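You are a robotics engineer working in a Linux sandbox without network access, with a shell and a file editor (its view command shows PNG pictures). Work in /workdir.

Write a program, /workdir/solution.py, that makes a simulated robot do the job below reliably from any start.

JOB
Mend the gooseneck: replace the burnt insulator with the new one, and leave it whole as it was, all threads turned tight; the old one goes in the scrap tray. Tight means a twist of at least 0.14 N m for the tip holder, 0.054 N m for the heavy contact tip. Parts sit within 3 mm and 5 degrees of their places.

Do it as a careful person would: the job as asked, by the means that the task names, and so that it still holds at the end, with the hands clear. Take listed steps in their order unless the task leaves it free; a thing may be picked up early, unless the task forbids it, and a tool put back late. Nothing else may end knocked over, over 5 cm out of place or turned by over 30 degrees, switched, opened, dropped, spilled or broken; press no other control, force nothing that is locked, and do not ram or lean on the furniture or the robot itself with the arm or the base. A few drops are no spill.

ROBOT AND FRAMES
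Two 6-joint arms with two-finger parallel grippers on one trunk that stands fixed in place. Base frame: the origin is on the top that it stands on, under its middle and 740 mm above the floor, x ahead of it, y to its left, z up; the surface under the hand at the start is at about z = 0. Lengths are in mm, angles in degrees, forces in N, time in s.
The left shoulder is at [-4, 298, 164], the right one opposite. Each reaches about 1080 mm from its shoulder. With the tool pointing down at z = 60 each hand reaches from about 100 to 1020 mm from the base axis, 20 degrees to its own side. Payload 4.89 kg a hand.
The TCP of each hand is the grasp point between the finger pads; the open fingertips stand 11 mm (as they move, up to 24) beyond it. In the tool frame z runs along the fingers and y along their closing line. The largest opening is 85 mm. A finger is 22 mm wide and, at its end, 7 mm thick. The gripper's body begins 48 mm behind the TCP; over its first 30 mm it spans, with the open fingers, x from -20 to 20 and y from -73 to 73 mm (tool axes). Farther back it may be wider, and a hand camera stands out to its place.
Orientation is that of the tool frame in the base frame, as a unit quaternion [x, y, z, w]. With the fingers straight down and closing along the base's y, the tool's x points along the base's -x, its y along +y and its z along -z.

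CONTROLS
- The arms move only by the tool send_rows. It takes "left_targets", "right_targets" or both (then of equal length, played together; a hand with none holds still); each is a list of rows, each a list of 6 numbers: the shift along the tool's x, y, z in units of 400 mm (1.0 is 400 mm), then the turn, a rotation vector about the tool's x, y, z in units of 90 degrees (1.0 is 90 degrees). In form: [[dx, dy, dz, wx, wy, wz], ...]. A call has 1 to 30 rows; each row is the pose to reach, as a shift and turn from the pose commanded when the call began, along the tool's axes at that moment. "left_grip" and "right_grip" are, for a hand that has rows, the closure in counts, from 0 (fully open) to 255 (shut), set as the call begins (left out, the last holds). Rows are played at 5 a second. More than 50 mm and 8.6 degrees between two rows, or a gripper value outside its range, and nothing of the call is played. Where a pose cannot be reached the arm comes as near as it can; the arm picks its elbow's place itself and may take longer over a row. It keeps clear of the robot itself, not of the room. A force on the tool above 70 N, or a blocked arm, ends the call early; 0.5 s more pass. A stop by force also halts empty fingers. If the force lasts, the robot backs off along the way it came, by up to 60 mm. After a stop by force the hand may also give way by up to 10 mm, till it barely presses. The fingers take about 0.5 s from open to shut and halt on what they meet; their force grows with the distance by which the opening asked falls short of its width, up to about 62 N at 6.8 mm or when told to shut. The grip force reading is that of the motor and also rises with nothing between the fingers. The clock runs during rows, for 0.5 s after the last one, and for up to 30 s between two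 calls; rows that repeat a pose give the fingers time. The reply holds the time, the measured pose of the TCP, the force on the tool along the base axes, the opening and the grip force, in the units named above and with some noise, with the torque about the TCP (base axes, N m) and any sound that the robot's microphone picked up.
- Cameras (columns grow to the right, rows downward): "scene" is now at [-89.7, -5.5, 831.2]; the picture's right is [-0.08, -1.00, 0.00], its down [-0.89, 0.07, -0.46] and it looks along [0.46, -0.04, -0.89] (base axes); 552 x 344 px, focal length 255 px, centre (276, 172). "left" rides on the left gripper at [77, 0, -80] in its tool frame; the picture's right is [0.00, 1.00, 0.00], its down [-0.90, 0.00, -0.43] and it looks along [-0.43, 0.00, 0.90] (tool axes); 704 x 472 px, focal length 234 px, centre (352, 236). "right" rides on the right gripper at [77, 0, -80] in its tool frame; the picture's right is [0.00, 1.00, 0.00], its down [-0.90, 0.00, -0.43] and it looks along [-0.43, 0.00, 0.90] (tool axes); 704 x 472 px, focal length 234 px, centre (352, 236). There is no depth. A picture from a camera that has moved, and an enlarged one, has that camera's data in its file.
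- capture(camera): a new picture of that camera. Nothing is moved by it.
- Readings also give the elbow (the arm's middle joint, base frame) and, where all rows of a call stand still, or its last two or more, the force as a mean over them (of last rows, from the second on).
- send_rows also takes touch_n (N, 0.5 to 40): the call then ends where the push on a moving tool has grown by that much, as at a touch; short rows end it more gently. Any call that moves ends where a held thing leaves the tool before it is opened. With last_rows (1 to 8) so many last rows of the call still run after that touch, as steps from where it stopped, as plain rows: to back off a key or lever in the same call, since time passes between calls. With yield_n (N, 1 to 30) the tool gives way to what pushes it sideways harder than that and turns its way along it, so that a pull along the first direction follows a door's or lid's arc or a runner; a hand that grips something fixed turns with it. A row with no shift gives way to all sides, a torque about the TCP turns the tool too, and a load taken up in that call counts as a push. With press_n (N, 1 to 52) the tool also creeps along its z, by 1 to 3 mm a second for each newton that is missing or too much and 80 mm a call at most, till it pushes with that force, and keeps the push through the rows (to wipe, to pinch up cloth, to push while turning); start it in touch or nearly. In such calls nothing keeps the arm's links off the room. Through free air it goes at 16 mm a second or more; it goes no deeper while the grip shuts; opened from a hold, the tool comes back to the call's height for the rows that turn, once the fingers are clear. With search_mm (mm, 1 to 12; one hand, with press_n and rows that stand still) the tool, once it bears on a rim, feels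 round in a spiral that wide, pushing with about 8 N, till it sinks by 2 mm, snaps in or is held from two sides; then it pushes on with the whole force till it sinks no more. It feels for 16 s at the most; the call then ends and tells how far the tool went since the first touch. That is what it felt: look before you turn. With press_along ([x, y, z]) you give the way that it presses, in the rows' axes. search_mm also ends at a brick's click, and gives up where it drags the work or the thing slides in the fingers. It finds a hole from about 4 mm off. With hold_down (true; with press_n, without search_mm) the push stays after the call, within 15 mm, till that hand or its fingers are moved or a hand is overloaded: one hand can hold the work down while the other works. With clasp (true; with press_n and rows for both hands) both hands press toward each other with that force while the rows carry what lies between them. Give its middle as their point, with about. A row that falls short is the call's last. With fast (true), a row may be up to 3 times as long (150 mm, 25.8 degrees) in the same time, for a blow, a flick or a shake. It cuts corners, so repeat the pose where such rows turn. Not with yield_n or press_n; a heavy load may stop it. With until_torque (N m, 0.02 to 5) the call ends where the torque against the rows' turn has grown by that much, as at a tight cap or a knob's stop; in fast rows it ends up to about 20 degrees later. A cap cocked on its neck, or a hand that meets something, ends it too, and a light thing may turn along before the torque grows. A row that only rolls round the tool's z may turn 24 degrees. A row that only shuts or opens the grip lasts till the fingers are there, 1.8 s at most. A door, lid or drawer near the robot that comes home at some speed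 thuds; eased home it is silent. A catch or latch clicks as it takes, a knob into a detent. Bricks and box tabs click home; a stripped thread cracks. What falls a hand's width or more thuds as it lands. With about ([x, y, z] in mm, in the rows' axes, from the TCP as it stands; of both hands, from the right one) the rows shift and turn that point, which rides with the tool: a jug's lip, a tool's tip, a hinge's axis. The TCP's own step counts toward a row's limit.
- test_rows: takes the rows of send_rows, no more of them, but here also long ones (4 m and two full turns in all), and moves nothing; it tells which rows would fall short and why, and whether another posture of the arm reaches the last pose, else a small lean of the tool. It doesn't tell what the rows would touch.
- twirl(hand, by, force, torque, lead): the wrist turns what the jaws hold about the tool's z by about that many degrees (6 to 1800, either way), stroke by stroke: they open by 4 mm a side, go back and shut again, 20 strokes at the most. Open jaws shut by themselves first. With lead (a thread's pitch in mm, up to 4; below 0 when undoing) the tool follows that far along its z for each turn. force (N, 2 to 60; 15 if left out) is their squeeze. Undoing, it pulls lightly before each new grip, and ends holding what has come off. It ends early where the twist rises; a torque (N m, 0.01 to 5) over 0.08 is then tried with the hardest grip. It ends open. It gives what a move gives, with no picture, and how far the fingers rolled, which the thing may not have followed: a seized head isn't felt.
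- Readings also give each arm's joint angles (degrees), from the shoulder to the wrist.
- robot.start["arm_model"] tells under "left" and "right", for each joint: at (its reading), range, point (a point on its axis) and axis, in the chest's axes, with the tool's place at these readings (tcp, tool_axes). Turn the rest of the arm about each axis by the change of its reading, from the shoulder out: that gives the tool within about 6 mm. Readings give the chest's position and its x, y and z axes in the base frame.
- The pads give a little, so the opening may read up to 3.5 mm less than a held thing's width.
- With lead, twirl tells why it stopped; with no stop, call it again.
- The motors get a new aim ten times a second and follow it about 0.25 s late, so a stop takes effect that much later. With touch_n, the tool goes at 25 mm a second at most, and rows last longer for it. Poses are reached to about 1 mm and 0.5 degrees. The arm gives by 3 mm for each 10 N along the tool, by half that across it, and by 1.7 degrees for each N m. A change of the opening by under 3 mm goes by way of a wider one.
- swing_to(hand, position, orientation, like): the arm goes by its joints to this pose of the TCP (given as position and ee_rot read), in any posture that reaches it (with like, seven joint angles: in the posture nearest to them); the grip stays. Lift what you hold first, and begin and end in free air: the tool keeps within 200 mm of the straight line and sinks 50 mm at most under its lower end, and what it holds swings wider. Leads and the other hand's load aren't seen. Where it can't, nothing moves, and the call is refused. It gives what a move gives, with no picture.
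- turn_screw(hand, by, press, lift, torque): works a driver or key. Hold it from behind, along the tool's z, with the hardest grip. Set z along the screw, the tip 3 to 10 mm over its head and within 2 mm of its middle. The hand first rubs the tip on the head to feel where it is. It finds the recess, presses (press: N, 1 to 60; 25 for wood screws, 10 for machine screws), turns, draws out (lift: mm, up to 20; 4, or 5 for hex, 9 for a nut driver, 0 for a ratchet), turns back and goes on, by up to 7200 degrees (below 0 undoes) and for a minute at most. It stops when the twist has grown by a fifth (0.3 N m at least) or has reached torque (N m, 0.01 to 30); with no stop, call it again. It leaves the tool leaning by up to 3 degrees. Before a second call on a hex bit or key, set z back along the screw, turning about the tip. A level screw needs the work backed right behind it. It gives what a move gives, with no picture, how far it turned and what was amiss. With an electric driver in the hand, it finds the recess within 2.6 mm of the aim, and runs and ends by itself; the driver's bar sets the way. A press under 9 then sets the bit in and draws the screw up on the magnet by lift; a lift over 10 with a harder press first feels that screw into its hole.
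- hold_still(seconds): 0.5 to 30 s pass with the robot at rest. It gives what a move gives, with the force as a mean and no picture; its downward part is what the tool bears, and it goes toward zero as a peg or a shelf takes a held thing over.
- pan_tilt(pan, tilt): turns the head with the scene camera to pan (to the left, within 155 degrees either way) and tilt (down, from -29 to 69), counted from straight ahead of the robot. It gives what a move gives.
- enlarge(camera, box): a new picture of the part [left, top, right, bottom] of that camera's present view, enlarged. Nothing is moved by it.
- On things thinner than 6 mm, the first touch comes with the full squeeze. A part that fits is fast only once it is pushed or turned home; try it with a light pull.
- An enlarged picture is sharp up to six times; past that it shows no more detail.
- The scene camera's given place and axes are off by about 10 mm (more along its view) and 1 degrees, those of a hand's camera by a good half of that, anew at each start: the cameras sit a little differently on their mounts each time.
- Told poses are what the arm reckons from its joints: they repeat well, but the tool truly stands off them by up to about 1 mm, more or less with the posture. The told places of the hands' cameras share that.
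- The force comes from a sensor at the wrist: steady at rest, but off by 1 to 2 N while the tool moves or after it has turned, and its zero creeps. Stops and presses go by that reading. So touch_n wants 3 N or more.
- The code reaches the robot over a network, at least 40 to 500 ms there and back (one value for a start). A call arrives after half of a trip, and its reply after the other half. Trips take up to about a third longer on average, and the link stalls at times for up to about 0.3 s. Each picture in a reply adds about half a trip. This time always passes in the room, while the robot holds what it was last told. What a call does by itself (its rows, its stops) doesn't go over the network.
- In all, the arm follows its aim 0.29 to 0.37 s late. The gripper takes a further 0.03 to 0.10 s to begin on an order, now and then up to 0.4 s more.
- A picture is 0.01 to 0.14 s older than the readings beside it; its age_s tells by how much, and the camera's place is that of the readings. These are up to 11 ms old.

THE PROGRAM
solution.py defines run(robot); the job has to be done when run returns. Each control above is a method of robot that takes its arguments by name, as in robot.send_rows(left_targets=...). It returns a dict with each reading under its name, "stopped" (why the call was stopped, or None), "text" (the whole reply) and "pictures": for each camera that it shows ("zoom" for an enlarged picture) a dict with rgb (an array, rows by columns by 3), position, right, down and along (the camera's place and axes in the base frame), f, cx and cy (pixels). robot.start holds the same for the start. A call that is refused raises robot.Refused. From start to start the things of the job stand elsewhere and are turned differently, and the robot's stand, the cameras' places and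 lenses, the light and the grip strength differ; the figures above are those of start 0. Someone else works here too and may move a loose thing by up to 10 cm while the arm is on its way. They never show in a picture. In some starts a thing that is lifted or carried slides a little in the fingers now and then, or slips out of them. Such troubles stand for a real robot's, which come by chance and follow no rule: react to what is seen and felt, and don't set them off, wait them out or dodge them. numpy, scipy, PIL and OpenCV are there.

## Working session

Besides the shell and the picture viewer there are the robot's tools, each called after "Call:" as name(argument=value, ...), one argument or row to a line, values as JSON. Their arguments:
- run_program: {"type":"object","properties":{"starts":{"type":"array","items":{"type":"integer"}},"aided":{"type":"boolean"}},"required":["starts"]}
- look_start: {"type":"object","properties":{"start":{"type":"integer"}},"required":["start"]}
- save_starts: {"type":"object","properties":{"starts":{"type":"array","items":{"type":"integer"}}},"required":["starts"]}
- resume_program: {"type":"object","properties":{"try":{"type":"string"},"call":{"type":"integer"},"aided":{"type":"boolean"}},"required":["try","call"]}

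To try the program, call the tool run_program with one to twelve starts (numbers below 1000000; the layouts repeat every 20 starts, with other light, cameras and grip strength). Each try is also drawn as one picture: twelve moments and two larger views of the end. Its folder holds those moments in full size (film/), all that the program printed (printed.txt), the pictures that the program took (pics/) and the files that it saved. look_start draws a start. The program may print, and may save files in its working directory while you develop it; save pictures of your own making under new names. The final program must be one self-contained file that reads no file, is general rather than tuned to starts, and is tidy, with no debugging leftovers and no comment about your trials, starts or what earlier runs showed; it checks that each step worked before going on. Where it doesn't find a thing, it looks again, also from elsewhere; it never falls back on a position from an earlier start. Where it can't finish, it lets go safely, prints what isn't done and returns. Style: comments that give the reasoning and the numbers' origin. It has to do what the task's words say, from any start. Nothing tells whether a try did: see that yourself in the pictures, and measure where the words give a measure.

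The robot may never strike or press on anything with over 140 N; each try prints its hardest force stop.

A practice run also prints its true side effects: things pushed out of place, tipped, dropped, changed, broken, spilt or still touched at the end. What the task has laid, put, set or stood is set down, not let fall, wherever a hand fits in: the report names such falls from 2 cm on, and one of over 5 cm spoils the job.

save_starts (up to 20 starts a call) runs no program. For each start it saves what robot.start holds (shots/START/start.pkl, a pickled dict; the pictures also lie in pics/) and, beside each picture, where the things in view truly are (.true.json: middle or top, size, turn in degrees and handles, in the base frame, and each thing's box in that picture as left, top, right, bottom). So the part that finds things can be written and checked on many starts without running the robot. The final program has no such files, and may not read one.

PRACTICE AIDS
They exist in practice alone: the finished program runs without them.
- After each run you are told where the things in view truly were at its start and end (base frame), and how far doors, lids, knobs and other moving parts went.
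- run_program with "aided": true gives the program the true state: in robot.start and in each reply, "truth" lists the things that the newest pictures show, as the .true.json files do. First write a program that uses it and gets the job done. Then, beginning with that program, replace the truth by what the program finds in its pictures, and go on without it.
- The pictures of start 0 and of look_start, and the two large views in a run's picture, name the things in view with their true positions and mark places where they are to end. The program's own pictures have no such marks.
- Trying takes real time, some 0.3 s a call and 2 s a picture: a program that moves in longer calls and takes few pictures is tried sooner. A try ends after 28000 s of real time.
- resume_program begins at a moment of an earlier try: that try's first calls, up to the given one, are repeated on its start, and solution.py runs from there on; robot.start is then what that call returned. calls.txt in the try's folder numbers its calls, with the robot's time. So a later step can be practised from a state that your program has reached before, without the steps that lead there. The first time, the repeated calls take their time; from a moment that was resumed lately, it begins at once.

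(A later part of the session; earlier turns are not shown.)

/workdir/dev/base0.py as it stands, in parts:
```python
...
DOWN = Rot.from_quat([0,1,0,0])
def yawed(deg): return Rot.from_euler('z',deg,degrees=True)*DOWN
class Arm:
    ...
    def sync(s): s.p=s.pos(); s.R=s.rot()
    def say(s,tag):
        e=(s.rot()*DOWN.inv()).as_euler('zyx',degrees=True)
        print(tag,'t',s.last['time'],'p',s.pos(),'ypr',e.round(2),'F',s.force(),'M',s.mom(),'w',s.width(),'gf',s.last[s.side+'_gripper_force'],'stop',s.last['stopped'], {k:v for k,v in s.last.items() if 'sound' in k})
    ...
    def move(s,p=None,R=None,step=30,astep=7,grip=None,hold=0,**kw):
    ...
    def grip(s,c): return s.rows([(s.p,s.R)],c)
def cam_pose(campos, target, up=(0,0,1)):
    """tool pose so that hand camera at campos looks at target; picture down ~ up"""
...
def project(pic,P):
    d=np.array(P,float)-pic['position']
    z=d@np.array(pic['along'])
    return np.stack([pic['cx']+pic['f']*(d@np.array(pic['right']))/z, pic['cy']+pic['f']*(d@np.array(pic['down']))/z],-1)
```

Call:
run_program(
  starts=[0],
  aided=true,
)

```text
start 0: the program ran to its end; ended at 20 s after 17 calls; force stops 0; side effects: none; picture: runs/002_start0/film.png
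truly, at the start (base frame, mm): new insulator middle [387.0, -167.0, 16.0], turned -149.0 degrees; nozzle seat ring middle [300.0, -100.0, 101.0], turned -90.0 degrees; heavy contact tip middle [300.0, -100.0, 159.0], turned -90.0 degrees; long nozzle middle [300.0, -100.0, 142.0], turned -90.0 degrees; burnt insulator middle [300.0, -100.0, 101.0], turned -90.0 degrees; neck scrap top [300.0, 40.0, 4.0], turned -90.0 degrees; leaflet middle [593.0, -201.0, 133.0], turned -98.0 degrees; knurled nut middle [500.0, 195.0, 8.0], turned -90.0 degrees; rubber spacer middle [445.0, 195.0, 6.0], turned -90.0 degrees; scrap tray middle [300.0, 40.0, 13.0], turned -90.0 degrees
truly, at the end (base frame, mm): new insulator middle [387.0, -167.0, 16.0], turned -149.0 degrees; nozzle seat ring middle [300.0, -100.0, 101.0], turned -90.0 degrees; heavy contact tip middle [300.0, -100.0, 159.0], turned -90.0 degrees; long nozzle middle [300.0, -100.0, 142.0], turned -90.0 degrees; burnt insulator middle [300.0, -100.0, 101.0], turned -90.0 degrees; neck scrap top [300.0, 40.0, 4.0], turned -90.0 degrees; scrap tray middle [300.0, 40.0, 13.0], turned -90.0 degrees; parts board middle [325.0, -250.0, 7.0], turned -90.0 degrees; leaflet middle [593.0, -201.0, 133.0], turned -98.0 degrees; rubber spacer middle [445.0, 195.0, 6.0], turned -90.0 degrees; fan guard middle [315.0, 275.0, 9.0], turned -90.0 degrees; rubber spacer middle [445.0, 305.0, 6.0], turned -90.0 degrees; rubber spacer middle [445.0, 360.0, 6.0], turned -90.0 degrees; knurled nut middle [500.0, 305.0, 8.0], turned -90.0 degrees; knurled nut middle [500.0, 360.0, 8.0], turned -90.0 degrees; rubber spacer middle [445.0, 250.0, 6.0], turned -90.0 degrees
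ize': [31.0, 31.0, 10.0], 'yaw': -90.0, 'tilt': 0, 'foot_top_z': [96.0, 106.0]}, {'name': 'heavy contact tip', 'centre': [300.0, -100.0, 159.0], 'size': [11.0, 13.0, 31.0], 'yaw': -90.0, 'tilt': 0, 'foot_top_z': [144.0, 175.0]}, {'name': 'long nozzle', 'centre': [300.0, -100.0, 142.0], 'size': [28.0, 28.0, 72.0], 'yaw': -90.0, 'tilt': 0, 'foot_top_z': [106.0, 178.0]}, {'name': 'burnt insulator', 'centre': [300.0, -100.0, 101.0], 'size': [28.0, 28.0, 32.0], 'yaw': -90.0, 'tilt': 0, 'foot_top_z': [85.0, 117.0]}, {'name': 'neck scrap', 'top': [300.0, 40.0, 4.0], 'size': [94.0, 114.0], 'yaw': -90.0}, {'name': 'leaflet', 'centre': [593.0, -201.0, 133.0], 'size': [420.0, 193.0, 265.0], 'yaw': -98.0, 'tilt': 0, 'foot_top_z': [0.0, 265.0]}, {'name': 'knurled nut', 'centre': [500.0, 195.0, 8.0], 'size': [24.0, 24.0, 16.0], 'yaw': -90.0, 'tilt': 0, 'foot_top_z': [0.0, 16.0]}, {'name': 'rubber spacer', 'centre': [445.0, 195.0, 6.0], 'size': [20.0, 20.0, 12.0], 'yaw': -90.0, 'tilt': 0, 'foot_top_z': [0.0, 12.0]}, {'name': 'scrap tray', 'centre': [300.0, 40.0, 13.0], 'size': [100.0, 120.0, 25.0], 'yaw': -90.0, 'tilt': 0, 'foot_top_z': [0.0, 25.0]}]
3.44 times; it has an f, cx and cy of its own
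{'position': array([-89.7,  -5.5, 831.2]), 'right': array([-0.077, -0.997,  0.   ]), 'down': array([-0.8855,  0.0684, -0.4597]), 'along': array([ 0.4583, -0.0354, -0.8881]), 'f': 877.6, 'cx': 124.6, 'cy': 447.2, 'age_s': 0.046} (344, 552, 3)
time: 3.4
left_position: [400.3, 330.3, 419.8]
left_ee_rot: [0.0, 1.0, -0.002, 0.0]
left_contact_force: [0.3, 0.3, 0.6]
left_moment: [-0.06, 0.03, 0.01]
left_gripper_width: 85.0
left_gripper_force: 0.1
left_joint angles: [-7.7, -21.2, 0.0, 96.2, 75.0, 89.8, -7.8]
left_elbow: [-90.9, 391.9, 559.9]
right_position: [513.0, -436.7, 388.1]
right_ee_rot: [0.0, 1.0, 0.0, 0.0]
right_contact_force: [0.2, 0.0, 0.6]
right_moment: [0.01, 0.03, 0.02]
right_gripper_width: 85.0
right_gripper_force: 0.1
right_joint angles: [-19.3, -7.6, 0.0, 91.0, 83.4, 90.0, -19.3]
right_elbow: [8.9, -395.2, 585.0]
left joints allow a turn about the tool's z of: [160.0, -180.0]
chest position: [-0.1, -0.2, 164.0]
chest axes: [[1.0, 0.0001, 0.0], [-0.0001, 1.0, 0.0], [0.0, 0.0, 1.0]]
head pan, tilt: [-4.4, 62.6] dict_keys([])
[ 497.49754155 -190.83306017  277.98198197] [ 0.05460748  0.98595913 -0.00872671  0.15756413]
look t 8.0 p [ 457.3 -191.   318.3] ypr [ -6.72 -17.86  -2.1 ] F [-0.1  1.   1.5] M [-0.13  0.03 -0.01] w 85.0 gf 0.0 stop None {}
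[356.63522129 229.29286798]
```

```bash
cd /workdir; ls runs/002_start0 runs/002_start0/pics; cat runs/002_start0/calls.txt | cut -c1-150
```

```text
runs/002_start0:
calls.txt
film
film.png
pics
printed.txt
solution.py

runs/002_start0/pics:
000_left.json
000_left.png
000_right.json
000_right.png
000_scene.json
000_scene.png
001_zoom.json
001_zoom.png
006_right.json
006_right.png
007_zoom.json
007_zoom.png
008_zoom.json
008_zoom.png
009_zoom.json
009_zoom.png
010_zoom.json
010_zoom.png
011_zoom.json
011_zoom.png
015_right.json
015_right.png
016_zoom.json
016_zoom.png
020_right.json
020_right.png
1 0.2 s enlarge
2 3.4 s send_rows
3 6.1 s send_rows
4 8.0 s send_rows
5 8.3 s capture
6 8.8 s enlarge
7 9.4 s enlarge
8 9.9 s enlarge
9 10.4 s enlarge
10 10.9 s enlarge
11 13.4 s send_rows
12 15.5 s send_rows
13 15.9 s capture
14 16.4 s enlarge
15 18.0 s send_rows
16 19.8 s send_rows
17 20.1 s capture
```

View /workdir/runs/002_start0/film.png

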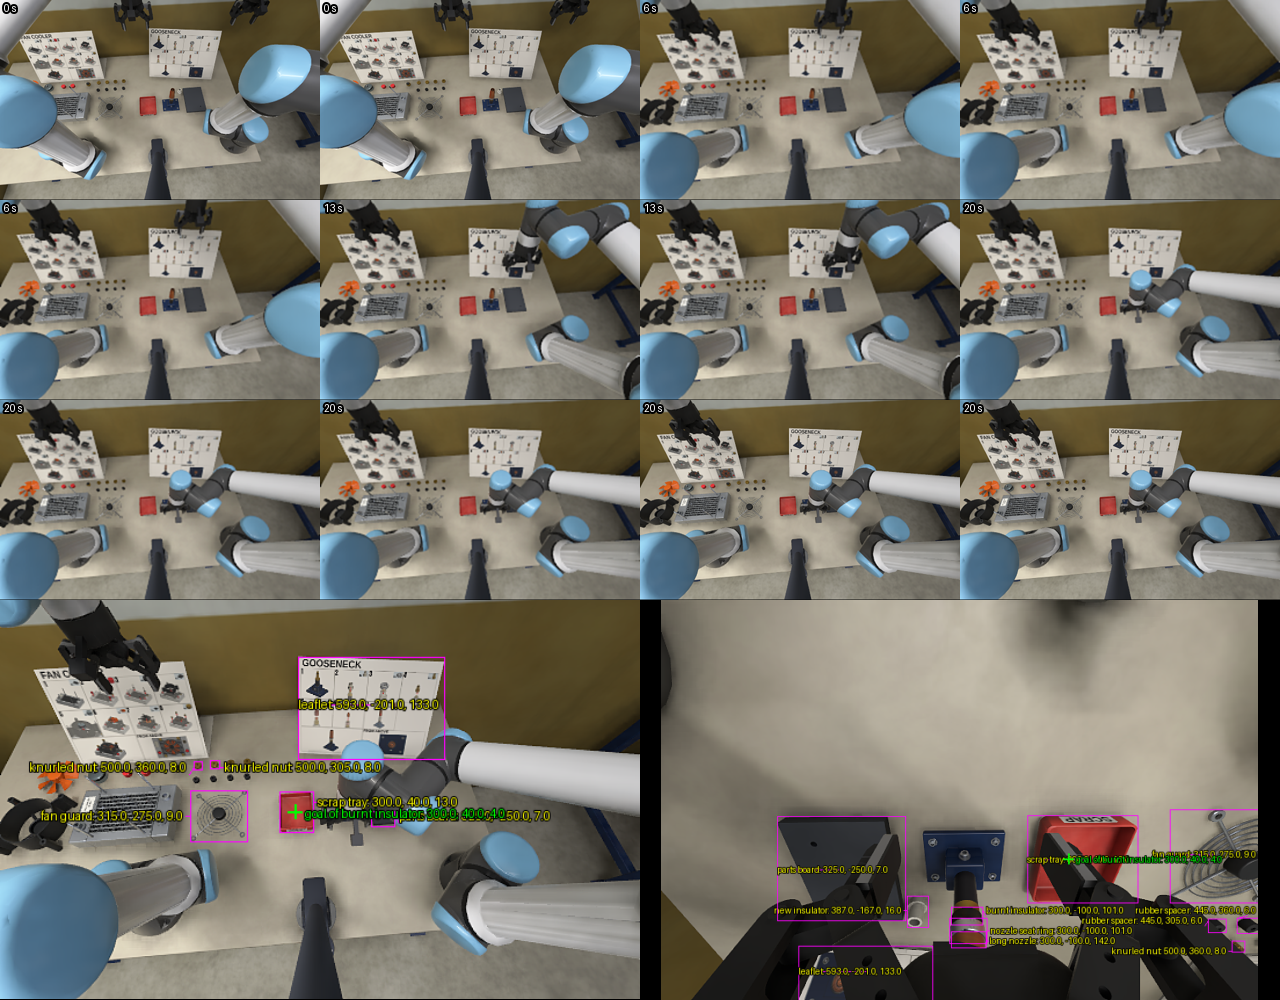

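```bash
cd /workdir; cat > dev/mont.py <<'EOF'
import sys
from PIL import Image
# usage: mont.py out cols rot scale files...
out,cols,rot,sc=sys.argv[1],int(sys.argv[2]),int(sys.argv[3]),float(sys.argv[4])
ims=[Image.open(f).convert('RGB').rotate(rot,expand=True) for f in sys.argv[5:]]
ims=[i.resize((int(i.width*sc),int(i.height*sc)),Image.LANCZOS) for i in ims]
w=max(i.width for i in ims);h=max(i.height for i in ims)
M=Image.new('RGB',(w*cols,h*((len(ims)+cols-1)//cols)))
for k,i in enumerate(ims): M.paste(i,((k%cols)*w,(k//cols)*h))
M.save(out)
EOF
P=runs/002_start0/pics; python3 dev/mont.py pics/a.png 2 180 1.2 $P/010_zoom.png $P/008_zoom.png $P/009_zoom.png $P/007_zoom.png;  python3 dev/mont.py pics/b.png 2 180 1 $P/015_right.png $P/016_zoom.png
```

```text
(no output)
```

View /workdir/pics/a.png

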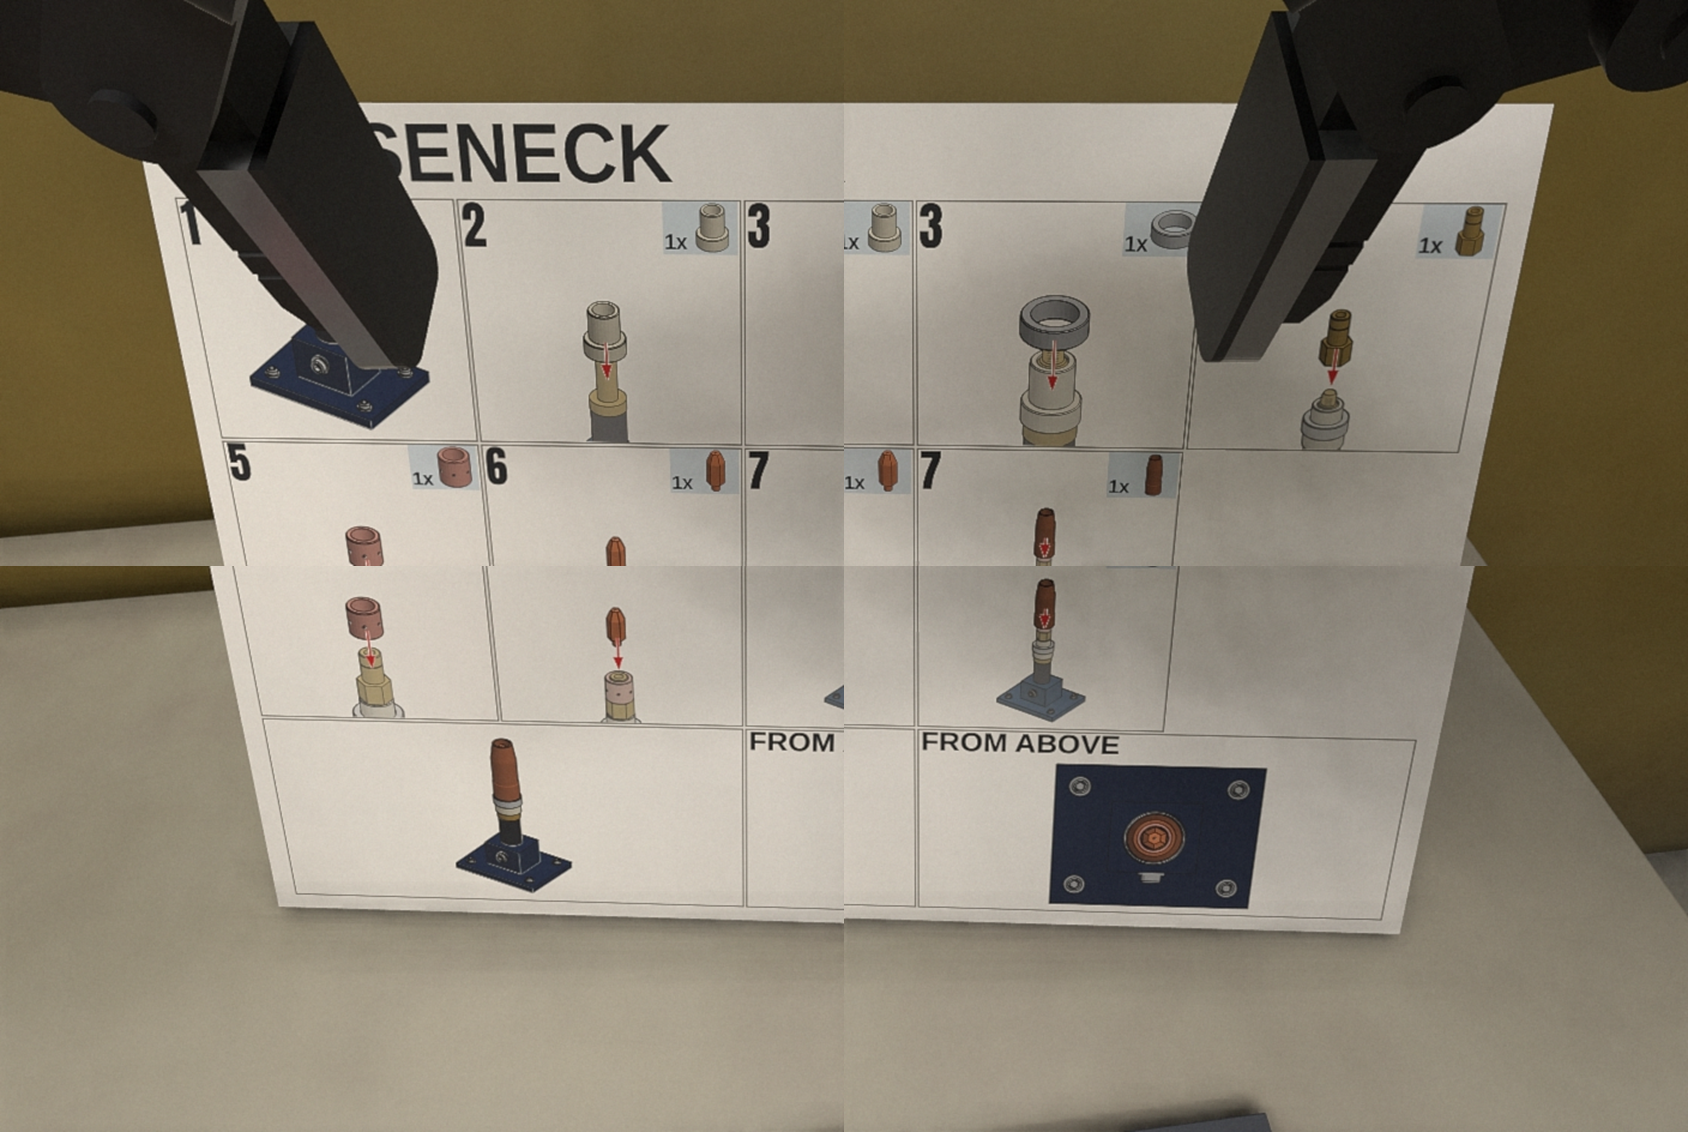

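View /workdir/pics/b.png

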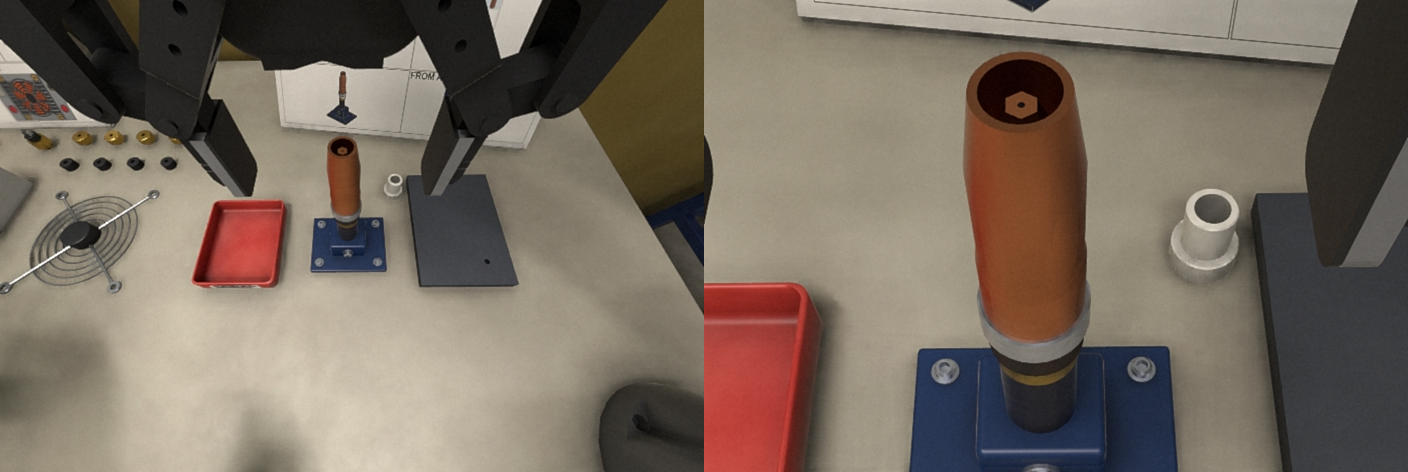

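```bash
cd /workdir; cat >> dev/base0.py <<'EOF'
def zoom(robot,cam,P,half=58,pic=None):
    if pic is None: pic=robot.capture(camera=cam)['pictures'][cam]
    c=project(pic,P); hy=half*472/704
    r=robot.enlarge(camera=cam,box=[int(c[0]-half),int(c[1]-hy),int(c[0]+half),int(c[1]+hy)])
    return r
def truth(r,words=('insul','nozzle','tip','diffus')):
    for t in r.get('truth',[]):
        if any(w in t['name'] for w in words): print('   T',t['name'],t.get('centre'),t['size'],'yaw',t['yaw'],'tilt',t.get('tilt'),t.get('foot_top_z'),{k:v for k,v in t.items() if k not in('name','centre','size','yaw','tilt','foot_top_z','box')})
EOF
cat > dev/e2.py <<'EOF'
def run(robot):
    L=Arm(robot,'left'); A=Arm(robot,'right')
    N=np.array([300,-100,0.])
    p,R=cam_pose([300,90,190],[300,-100,130],up=(0,0,-1))
    print(p,R.as_matrix())
    L.move([350,200,330]); 
    L.move(None,yawed(-90)); L.say('L')
    L.move(p+[0,30,50],R); L.move(p+[0,30,0],R); L.say('L'); print(L.last['left_joint angles'])
    lp=robot.capture(camera='left')['pictures']['left']
    zoom(robot,'left',N+[0,0,100],150,lp)
    A.move([400,-300,388]); A.move(N+[0,0,260]); A.move(N+[0,0,150],hold=3); A.say('at')
    for c in (100,150,160,170,175,180,190,200):
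        A.grip(c); A.say(f'g{c}')
    for k in range(8):
        A.move(A.p+[0,0,2],hold=2); A.say('pull')
    print(A.last['text'])
    A.move(N+[0,0,240],step=5,touch_n=20); A.say('up')
    truth(zoom(robot,'left',N+[0,0,130],80,lp))
    truth(zoom(robot,'left',N+[0,0,220],80,lp))
    A.move([360,-250,240]); A.move([360,-250,70],hold=2);A.say('above'); A.move([360,-250,50],step=1,touch_n=3); A.say('down'); print(A.last['text'])
    A.grip(100); A.move([360,-250,240])
    A.move([250,-100,215],grip=0)
    truth(zoom(robot,'right',N+[0,0,130],100))
EOF
cat dev/base0.py dev/e2.py > solution.py
```

```text
(no output)
```

Call:
run_program(
  starts=[0],
  aided=true,
)

```text
start 0: the program ran to its end; ended at 65 s after 37 calls; force stops 0; side effects: none; picture: runs/003_start0/film.png
truly, at the start (base frame, mm): new insulator middle [387.0, -167.0, 16.0], turned -149.0 degrees; nozzle seat ring middle [300.0, -100.0, 101.0], turned -90.0 degrees; heavy contact tip middle [300.0, -100.0, 159.0], turned -90.0 degrees; long nozzle middle [300.0, -100.0, 142.0], turned -90.0 degrees; burnt insulator middle [300.0, -100.0, 101.0], turned -90.0 degrees; neck scrap top [300.0, 40.0, 4.0], turned -90.0 degrees; leaflet middle [593.0, -201.0, 133.0], turned -98.0 degrees; knurled nut middle [500.0, 195.0, 8.0], turned -90.0 degrees; rubber spacer middle [445.0, 195.0, 6.0], turned -90.0 degrees; scrap tray middle [300.0, 40.0, 13.0], turned -90.0 degrees
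truly, at the end (base frame, mm): new insulator middle [387.0, -167.0, 16.0], turned -149.0 degrees; nozzle seat ring middle [300.0, -100.0, 101.0], turned -90.0 degrees; gas diffuser middle [300.0, -100.0, 140.0], turned -90.0 degrees; tip holder middle [300.0, -100.0, 134.0], turned -90.0 degrees; heavy contact tip middle [300.0, -100.0, 159.0], turned -90.0 degrees; long nozzle middle [360.0, -250.0, 49.0], turned -86.0 degrees; burnt insulator middle [300.0, -100.0, 101.0], turned -90.0 degrees; neck scrap top [300.0, 40.0, 4.0], turned -90.0 degrees; scrap tray middle [300.0, 40.0, 13.0], turned -90.0 degrees; parts board middle [325.0, -250.0, 7.0], turned -90.0 degrees; rubber spacer middle [445.0, 195.0, 6.0], turned -90.0 degrees; fan guard middle [315.0, 275.0, 9.0], turned -90.0 degrees; rubber spacer middle [445.0, 250.0, 6.0], turned -90.0 degrees; knurled nut middle [500.0, 195.0, 8.0], turned -90.0 degrees; knurled nut middle [500.0, 250.0, 8.0], turned -90.0 degrees; rubber spacer middle [445.0, 305.0, 6.0], turned -90.0 degrees
fuser [300.0, -100.0, 140.0] [20.0, 20.0, 19.0] yaw -90.0 tilt 0 [131.0, 150.0] {}
   T tip holder [300.0, -100.0, 134.0] [18.0, 20.0, 34.0] yaw -90.0 tilt 0 [117.0, 151.0] {}
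   T heavy contact tip [300.0, -100.0, 159.0] [11.0, 13.0, 31.0] yaw -90.0 tilt 0 [144.0, 175.0] {}
   T long nozzle [300.0, -100.0, 232.0] [28.0, 28.0, 72.0] yaw -90.0 tilt 0 [196.0, 268.0] {}
   T burnt insulator [300.0, -100.0, 101.0] [28.0, 28.0, 32.0] yaw -90.0 tilt 0 [85.0, 117.0] {}
above t 54.1 p [ 359.5 -249.9   69.9] ypr [ 0.  0. -0.] F [ 0.2  0.1 -1.1] M [-0.01  0.03  0.01] w 28.1 gf 60.5 stop None {}
down t 57.9 p [ 360.  -249.9   58. ] ypr [ 0.  0. -0.] F [-0.3 -0.3  0. ] M [ 0.04 -0.03  0.01] w 28.1 gf 60.3 stop stopped in row 15 (right hand): the force on the tool changed by as much as was asked; the commanded pose now lies on the row's line, as far along as the tool got {}
time: 57.9
left_position: [325.0, 116.4, 252.9]
left_ee_rot: [0.829, 0.178, 0.374, 0.376]
left_contact_force: [0.3, 0.2, 2.7]
left_moment: [0.12, 0.15, -0.06]
left_gripper_width: 85.0
left_gripper_force: 0.0
left_joint angles: [24.6, -21.6, 0.0, 159.2, 201.4, 82.4, -126.5]
left_elbow: [-84.9, 478.8, 558.9]
right_position: [360.0, -249.9, 58.0]
right_ee_rot: [0.0, 1.0, 0.0, 0.0]
right_contact_force: [-0.3, -0.3, 0.0]
right_moment: [0.04, -0.03, 0.01]
right_gripper_width: 28.1
right_gripper_force: 60.3
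right_joint angles: [6.7, -6.8, 0.0, 143.6, 136.8, 90.0, 6.7]
right_elbow: [9.0, -419.0, 586.0]
right joints allow a turn about the tool's z of: [160.0, -180.0]
chest position: [-0.1, -0.2, 164.0]
chest axes: [[1.0, 0.0, 0.0], [0.0, 1.0, 0.0], [0.0, 0.0, 1.0]]
head pan, tilt: [-4.4, 62.6]
stopped in row 15 (right hand): the force on the tool changed by as much as was asked; the commanded pose now lies on the row's line, as far along as the tool got
   T new insulator [387.0, -167.0, 16.0] [28.0, 28.0, 32.0] yaw -149.0 tilt 0 [0.0, 32.0] {}
   T nozzle seat ring [300.0, -100.0, 101.0] [31.0, 31.0, 10.0] yaw -90.0 tilt 0 [96.0, 106.0] {}
   T gas diffuser [300.0, -100.0, 140.0] [20.0, 20.0, 19.0] yaw -90.0 tilt 0 [131.0, 150.0] {}
   T tip holder [300.0, -100.0, 134.0] [18.0, 20.0, 34.0] yaw -90.0 tilt 0 [117.0, 151.0] {}
   T heavy contact tip [300.0, -100.0, 159.0] [11.0, 13.0, 31.0] yaw -90.0 tilt 0 [144.0, 175.0] {}
   T long nozzle [360.0, -250.0, 49.0] [28.0, 28.0, 72.0] yaw -86.0 tilt 0 [13.0, 85.0] {}
   T burnt insulator [300.0, -100.0, 101.0] [28.0, 28.0, 32.0] yaw -90.0 tilt 0 [85.0, 117.0] {}
```

```bash
cd /workdir; grep -v "^left\|^right\|^chest\|^head" runs/003_start0/printed.txt | head -32; P=runs/003_start0/pics; ls $P; python3 dev/mont.py pics/a.png 2 0 1 $P/*zoom.png
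```

```text
[3.00000000e+02 1.27388306e-01 1.24793300e+02] [[ 2.77555756e-16 -1.00000000e+00  5.55111512e-17]
 [ 1.38182751e-01 -5.55111512e-17 -9.90406748e-01]
 [ 9.90406748e-01  2.77555756e-16  1.38182751e-01]]
L t 6.0 p [350.1 200.  329.9] ypr [-90.08   0.16   0.  ] F [2.7 0.5 0.6] M [-0.07  0.34  0.01] w 85.0 gf 0.0 stop None {}
L t 12.2 p [325.1 116.3 252.9] ypr [-178.79  -48.92  -48.24] F [-0.1  0.5  3.2] M [ 0.15  0.18 -0.04] w 85.0 gf 0.1 stop None {}
[24.6, -21.5, 0.0, 159.2, 201.4, 82.4, -126.5]
at t 20.5 p [299.6 -99.6 150.3] ypr [ 0.  0. -0.] F [-0.1  0.5  0.8] M [-0.07 -0.01  0.01] w 85.0 gf 0.0 stop None {}
g100 t 21.9 p [299.5 -99.6 150.3] ypr [ 0.  0. -0.] F [-0.1  0.5  0.2] M [-0.06 -0.01  0.01] w 51.9 gf 0.0 stop None {}
g150 t 23.2 p [299.5 -99.6 150.3] ypr [ 0.  0. -0.] F [-0.2  0.1  0.6] M [ 0.   -0.03  0.01] w 35.1 gf 0.1 stop None {}
g160 t 24.4 p [299.5 -99.6 150.3] ypr [ 0.  0. -0.] F [-0.2  0.3  0.4] M [-0.03 -0.03  0.  ] w 32.0 gf 0.0 stop None {}
g170 t 26.3 p [ 299.5 -100.   150.4] ypr [ 0.  0. -0.] F [-0.1  0.1  0.7] M [-0.07 -0.02  0.02] w 28.1 gf 0.2 stop None {}
g175 t 28.1 p [ 299.6 -100.   150.4] ypr [ 0.  0. -0.] F [-0.1 -0.2  0.8] M [-0.07 -0.04  0.01] w 28.1 gf 6.5 stop None {}
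g180 t 29.2 p [ 299.6 -100.1  150.4] ypr [ 0.  0. -0.] F [-0.2  0.1  0.9] M [-0.04  0.    0.03] w 28.1 gf 22.9 stop None {}
g190 t 30.4 p [ 299.6 -100.1  150.4] ypr [ 0.  0. -0.] F [-0.1  0.2  0.8] M [-0.03 -0.02  0.02] w 28.1 gf 46.8 stop None {}
g200 t 31.6 p [ 299.6 -100.1  150.4] ypr [ 0.  0. -0.] F [-0.2  0.2  0.7] M [-0.03 -0.02  0.  ] w 28.1 gf 60.7 stop None {}
pull t 33.2 p [ 299.6 -100.1  150.4] ypr [ 0.  0. -0.] F [ 0.5  0.7 -5.8] M [-0.02 -0.01  0.  ] w 28.1 gf 61.2 stop None {}
pull t 34.8 p [ 299.6 -100.1  150.5] ypr [ 0.  0. -0.] F [  0.8   0.9 -12.2] M [-0.02  0.    0.01] w 28.1 gf 61.1 stop None {}
pull t 36.4 p [ 299.5 -100.1  152.5] ypr [ 0.  0. -0.] F [  0.5   0.8 -13.3] M [-0.02  0.06  0.02] w 28.1 gf 61.6 stop None {}
pull t 37.9 p [299.7 -99.9 157.5] ypr [ 0.  0. -0.] F [ 0.5 -0.3 -3.5] M [ 0.01 -0.01 -0.01] w 28.1 gf 61.2 stop None {}
pull t 39.5 p [299.8 -99.9 158.8] ypr [ 0.    0.11 -0.  ] F [ 0.1  0.2 -5.2] M [0.02 0.06 0.  ] w 28.1 gf 60.9 stop None {}
pull t 41.1 p [299.7 -99.8 160.3] ypr [ 0.  0. -0.] F [-0.1  0.4 -4.6] M [-0.01  0.   -0.01] w 28.1 gf 61.0 stop None {}
pull t 42.7 p [ 299.8 -100.   164.3] ypr [ 0.  0. -0.] F [ 0.1  0.3 -0.2] M [-0.06 -0.04  0.  ] w 28.1 gf 60.7 stop None {}
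pull t 44.4 p [299.6 -99.9 166. ] ypr [ 0.  0. -0.] F [ 0.1  0.3 -0.7] M [-0.03  0.02  0.01] w 28.1 gf 61.2 stop None {}
time: 44.4
up t 48.3 p [ 299.8 -100.   240. ] ypr [ 0.  0. -0.] F [ 0.1  0.2 -0.9] M [-0.02  0.02  0.01] w 28.1 gf 60.8 stop None {}
   T new insulator [387.0, -167.0, 16.0] [28.0, 28.0, 32.0] yaw -149.0 tilt 0 [0.0, 32.0] {}
   T nozzle seat ring [300.0, -100.0, 101.0] [31.0, 31.0, 10.0] yaw -90.0 tilt 0 [96.0, 106.0] {}
   T gas diffuser [300.0, -100.0, 140.0] [20.0, 20.0, 19.0] yaw -90.0 tilt 0 [131.0, 150.0] {}
   T tip holder [300.0, -100.0, 134.0] [18.0, 20.0, 34.0] yaw -90.0 tilt 0 [117.0, 151.0] {}
   T heavy contact tip [300.0, -100.0, 159.0] [11.0, 13.0, 31.0] yaw -90.0 tilt 0 [144.0, 175.0] {}
   T long nozzle [300.0, -100.0, 232.0] [28.0, 28.0, 72.0] yaw -90.0 tilt 0 [196.0, 268.0] {}
   T burnt insulator [300.0, -100.0, 101.0] [28.0, 28.0, 32.0] yaw -90.0 tilt 0 [85.0, 117.0] {}
000_left.json
000_left.png
000_right.json
000_right.png
000_scene.json
000_scene.png
008_left.json
008_left.png
009_zoom.json
009_zoom.png
036_zoom.json
036_zoom.png
037_zoom.json
037_zoom.png
046_right.json
046_right.png
048_zoom.json
048_zoom.png
```

View /workdir/pics/a.png

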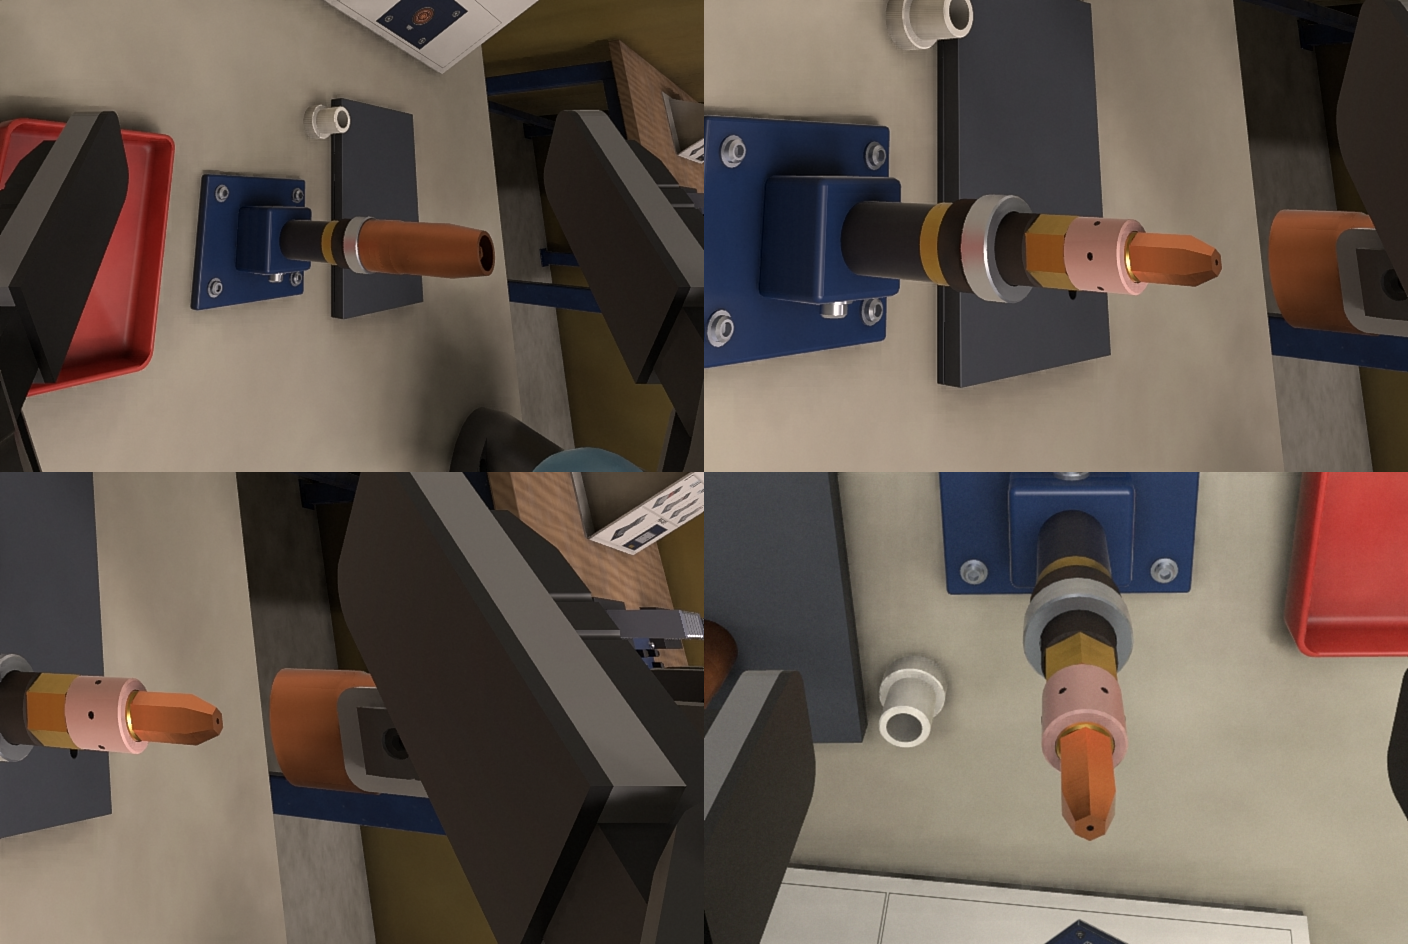

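```bash
cd /workdir; cat >> dev/base0.py <<'EOF'
def extra(r):
    print('   >>',' | '.join(l for l in r['text'].split('\n') if not l.startswith(('left','right_','chest','head','time'))))
def look(robot,cam='left',words=('insul','nozzle','tip','diffus')):
    r=robot.capture(camera=cam); truth(r,words); return r
EOF
cat > dev/e3.py <<'EOF'
def run(robot):
    L=Arm(robot,'left'); A=Arm(robot,'right'); A.R=DOWN
    N=np.array([300.3,-100,0.])
    lp=robot.capture(camera='left')['pictures']['left']
    A.move(N+[0,0,220],grip=150); A.move(N+[0,0,157],hold=3); A.say('at')
    for c in (190,200,205):
        A.grip(c); A.say(f'g{c}')
    for k in range(3):
        A.move(A.p+[0,0,2],hold=2); A.say('pull')
    A.move(N+[0,0,220],step=5,touch_n=10); A.say('up')
    truth(zoom(robot,'left',N+[0,0,150],80,lp),('diff',))
    A.move([300,-290,220]); A.move([300,-290,50],hold=2); A.move([300,-290,30],step=1,touch_n=3); A.say('down')
    A.grip(150); A.move([300,-290,220]); A.move(N+[0,0,220]); A.move(N+[0,0,143],hold=3); A.say('at holder')
    A.grip(255); A.say('grip')
    for k in range(1,16):
        A.move(None,yawed(2*k),hold=4); A.say(f'undo {2*k}')
    look(robot,words=('tip',))
    A.grip(170); A.move(None,DOWN)
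    A.last=robot.twirl(hand='right',by=-360,force=30,lead=-1.0); A.sync(); A.say('twirl'); extra(A.last)
    print({k:v for k,v in A.last.items() if not k.startswith(('left','right','text','truth'))})
    truth(zoom(robot,'left',N+[0,0,130],80,lp),('tip',))
    A.last=robot.twirl(hand='right',by=-1800,force=30,lead=-1.0); A.sync(); A.say('twirl'); extra(A.last)
    truth(zoom(robot,'left',N+[0,0,130],80,lp),('tip',))
    A.move(A.p+[0,0,60],step=3,touch_n=8); A.say('up')
    truth(zoom(robot,'left',N+[0,0,130],80,lp),('tip',))
EOF
cat dev/base0.py dev/e3.py > solution.py
```

```text
(no output)
```

Call:
resume_program(
  try="003_start0",
  call=37,
  aided=true,
)

```text
start 0: the program ran to its end; ended at 239 s after 43 calls; force stops 0; side effects: neck holder is still touched; picture: runs/004_start0/film.png
truly, at the start (base frame, mm): new insulator middle [387.0, -167.0, 16.0], turned -149.0 degrees; nozzle seat ring middle [300.0, -100.0, 101.0], turned -90.0 degrees; heavy contact tip middle [300.0, -100.0, 159.0], turned -90.0 degrees; long nozzle middle [300.0, -100.0, 142.0], turned -90.0 degrees; burnt insulator middle [300.0, -100.0, 101.0], turned -90.0 degrees; neck scrap top [300.0, 40.0, 4.0], turned -90.0 degrees; leaflet middle [593.0, -201.0, 133.0], turned -98.0 degrees; knurled nut middle [500.0, 195.0, 8.0], turned -90.0 degrees; rubber spacer middle [445.0, 195.0, 6.0], turned -90.0 degrees; scrap tray middle [300.0, 40.0, 13.0], turned -90.0 degrees
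truly, at the end (base frame, mm): new insulator middle [387.0, -167.0, 16.0], turned -149.0 degrees; nozzle seat ring middle [300.0, -100.0, 101.0], turned -90.0 degrees; gas diffuser middle [300.0, -290.0, 23.0], turned -90.0 degrees; tip holder middle [300.0, -100.0, 203.0], turned 120.0 degrees; heavy contact tip middle [300.0, -100.0, 229.0], turned 120.0 degrees; long nozzle middle [360.0, -250.0, 49.0], turned -86.0 degrees; burnt insulator middle [300.0, -100.0, 101.0], turned -90.0 degrees; neck scrap top [300.0, 40.0, 4.0], turned -90.0 degrees; scrap tray middle [300.0, 40.0, 13.0], turned -90.0 degrees; parts board middle [325.0, -250.0, 7.0], turned -90.0 degrees; rubber spacer middle [445.0, 195.0, 6.0], turned -90.0 degrees; fan guard middle [315.0, 275.0, 9.0], turned -90.0 degrees; rubber spacer middle [445.0, 250.0, 6.0], turned -90.0 degrees; knurled nut middle [500.0, 195.0, 8.0], turned -90.0 degrees; knurled nut middle [500.0, 250.0, 8.0], turned -90.0 degrees; leaflet middle [593.0, -201.0, 133.0], turned -98.0 degrees
1.7 stop None {}
undo 14 t 114.7 p [300.2 -99.8 143.2] ypr [14.14  0.   -0.  ] F [ 0.2  0.  -0.6] M [0.02 0.05 0.02] w 17.6 gf 61.4 stop None {}
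undo 16 t 116.6 p [300.2 -99.8 143.2] ypr [16.1  0.  -0. ] F [ 0.3 -0.1  0.1] M [ 0.01  0.06 -0.01] w 17.6 gf 61.5 stop None {}
undo 18 t 118.6 p [300.2 -99.8 143.2] ypr [17.83  0.   -0.  ] F [ 0.4  0.2 -0.2] M [-0.02  0.06  0.  ] w 17.6 gf 61.9 stop None {}
undo 20 t 120.6 p [300.2 -99.8 143.2] ypr [19.81  0.   -0.  ] F [ 0.8 -0.3 -0.2] M [0.06 0.13 0.  ] w 17.6 gf 61.4 stop None {}
undo 22 t 122.6 p [300.2 -99.8 143.2] ypr [21.9  0.  -0. ] F [ 0.  -0.2 -0.5] M [0.04 0.03 0.  ] w 17.6 gf 62.4 stop None {}
undo 24 t 124.6 p [300.2 -99.7 143.2] ypr [24.13  0.   -0.  ] F [ 0.4  0.1 -0.6] M [ 0.    0.08 -0.01] w 17.6 gf 62.1 stop None {}
undo 26 t 126.6 p [300.2 -99.7 143.2] ypr [25.77  0.   -0.  ] F [ 0.6  0.2 -0.6] M [-0.02  0.11 -0.01] w 17.6 gf 61.5 stop None {}
undo 28 t 128.6 p [300.2 -99.7 143.2] ypr [27.91  0.   -0.  ] F [ 0.9  0.3 -0.4] M [-0.04  0.15 -0.01] w 17.6 gf 61.4 stop None {}
undo 30 t 130.5 p [300.2 -99.7 143.2] ypr [30.13  0.   -0.  ] F [ 0.1 -0.3 -0.4] M [ 0.02  0.05 -0.01] w 17.6 gf 61.6 stop None {}
   T tip holder [300.0, -100.0, 134.0] [18.0, 20.0, 34.0] yaw -60.0 tilt 0 [117.0, 151.0] {}
   T heavy contact tip [300.0, -100.0, 159.0] [11.0, 13.0, 31.0] yaw -60.0 tilt 0 [144.0, 175.0] {}
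twirl t 160.2 p [300.6 -99.9 144.3] ypr [ 1.7989e+02  2.3000e-01 -1.1000e-01] F [ 2.8 -0.4 -3.4] M [-0.03  0.49 -0.02] w 31.2 gf 0.2 stop None {}
   >> fingers rolled: -360.0 | strokes: 3
{'stopped': None, 'time': 160.2, 'chest position': [-0.1, -0.2, 164.0], 'chest axes': [[1.0, 0.0, 0.0], [0.0, 1.0, 0.0], [0.0, 0.0, 1.0]], 'head pan, tilt': [-4.4, 62.6], 'fingers rolled': -360.0, 'strokes': 3, 'pictures': {}}
   T tip holder [300.0, -100.0, 135.0] [18.0, 20.0, 34.0] yaw -60.0 tilt 0 [118.0, 152.0] {}
twirl t 233.2 p [299.6 -99.9 152.6] ypr [ 1.7943e+02 -3.4000e-01 -1.2000e-01] F [ 2.3 -0.7 -4.1] M [ 0.    0.43 -0.02] w 20.3 gf 61.4 stop it has come off its thread and is still held {}
   >> fingers rolled: -900.0 | strokes: 6 | stopped: it has come off its thread and is still held
   T tip holder [300.0, -100.0, 143.0] [18.0, 20.0, 34.0] yaw 120.0 tilt 0 [126.0, 160.0] {}
up t 238.7 p [ 299.4 -100.5  212.6] ypr [ 1.7943e+02 -3.4000e-01 -1.2000e-01] F [-0.7  0.1 -1.1] M [-0.03 -0.1   0.01] w 20.3 gf 61.4 stop None {}
   T tip holder [300.0, -100.0, 203.0] [18.0, 20.0, 34.0] yaw 120.0 tilt 0 [186.0, 220.0] {}
```

```bash
cd /workdir; head -20 runs/004_start0/printed.txt | cut -c1-150; P=runs/004_start0/pics; python3 dev/mont.py pics/a.png 4 90 0.9 $(ls $P/*zoom.png | tail -4); tail -3 runs/004_start0/calls.txt
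```

```text
at t 69.3 p [299.9 -99.6 156.9] ypr [ 0.  0. -0.] F [ 0.1  0.  -0.3] M [0.02 0.04 0.01] w 35.1 gf 0.1 stop None {}
g190 t 70.7 p [299.9 -99.6 156.9] ypr [ 0.  0. -0.] F [ 0.4  0.2 -0.1] M [-0.02  0.07  0.01] w 21.1 gf 0.1 stop None {}
g200 t 72.5 p [299.9 -99.6 157. ] ypr [ 0.  0. -0.] F [ 0.6 -0.1  0. ] M [0.01 0.1  0.  ] w 19.9 gf 7.3 stop None {}
g205 t 73.9 p [299.9 -99.6 157.1] ypr [ 0.  0. -0.] F [ 0.3  0.1 -0.2] M [-0.01  0.05  0.  ] w 19.9 gf 21.6 stop None {}
pull t 75.4 p [299.8 -99.6 159.1] ypr [ 0.  0. -0.] F [ 0.2  0.1 -0.4] M [ 0.    0.03 -0.01] w 19.9 gf 21.5 stop None {}
pull t 77.1 p [299.7 -99.7 161.3] ypr [ 0.  0. -0.] F [-0.4  0.  -0.4] M [ 0.01 -0.06 -0.02] w 19.9 gf 21.7 stop None {}
pull t 78.7 p [299.7 -99.6 163.2] ypr [ 0.  0. -0.] F [-0.1  0.3 -0.4] M [-0.04 -0.01 -0.01] w 19.9 gf 21.3 stop None {}
up t 82.0 p [300.  -99.9 219.8] ypr [ 0.  0. -0.] F [ 0.4  0.2 -0.1] M [-0.02  0.04  0.  ] w 19.9 gf 21.5 stop None {}
   T gas diffuser [300.0, -100.0, 203.0] [20.0, 20.0, 19.0] yaw -90.0 tilt 0 [193.0, 212.0] {}
down t 90.9 p [ 300.3 -289.7   39.6] ypr [ 0.  0. -0.] F [ 0.3 -0.4  0.2] M [0.07 0.04 0.01] w 19.9 gf 22.0 stop stopped in row 13 (right hand): the f
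at holder t 99.2 p [300.2 -99.8 143. ] ypr [ 0.  0. -0.] F [ 0.1 -0.3 -0.4] M [0.04 0.02 0.01] w 35.1 gf 0.0 stop None {}
grip t 100.8 p [300.3 -99.9 143.1] ypr [ 0.  0. -0.] F [ 0.1 -0.6  0. ] M [ 0.01 -0.01  0.02] w 17.6 gf 62.1 stop None {}
undo 2 t 102.8 p [300.3 -99.9 143.1] ypr [ 2.06  0.   -0.  ] F [ 0.5 -0.5  0.5] M [ 0.1   0.07 -0.04] w 17.6 gf 61.1 stop None {}
undo 4 t 104.8 p [300.2 -99.9 143.1] ypr [ 4.01  0.   -0.  ] F [ 0.1 -0.3  0.2] M [ 0.06  0.02 -0.02] w 17.6 gf 61.9 stop None {}
undo 6 t 106.8 p [300.2 -99.8 143.1] ypr [ 5.96  0.   -0.  ] F [ 0.5 -0.6 -0.3] M [ 0.11  0.09 -0.02] w 17.6 gf 61.7 stop None {}
undo 8 t 108.8 p [300.2 -99.8 143.1] ypr [ 7.91  0.   -0.  ] F [ 0.1  0.  -0.3] M [ 0.02  0.01 -0.02] w 17.6 gf 61.7 stop None {}
undo 10 t 110.7 p [300.2 -99.8 143.1] ypr [ 9.98  0.   -0.  ] F [ 0.3 -0.2 -0.4] M [ 0.04  0.06 -0.01] w 17.6 gf 61.7 stop None {}
undo 12 t 112.7 p [300.2 -99.8 143.2] ypr [12.05  0.   -0.  ] F [ 0.6 -0.1  0.1] M [0.03 0.1  0.01] w 17.6 gf 61.7 stop None {}
undo 14 t 114.7 p [300.2 -99.8 143.2] ypr [14.14  0.   -0.  ] F [ 0.2  0.  -0.6] M [0.02 0.05 0.02] w 17.6 gf 61.4 stop None {}
undo 16 t 116.6 p [300.2 -99.8 143.2] ypr [16.1  0.  -0. ] F [ 0.3 -0.1  0.1] M [ 0.01  0.06 -0.01] w 17.6 gf 61.5 stop None {}
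78 233.5 s enlarge
79 238.7 s send_rows
80 239.0 s enlarge
```

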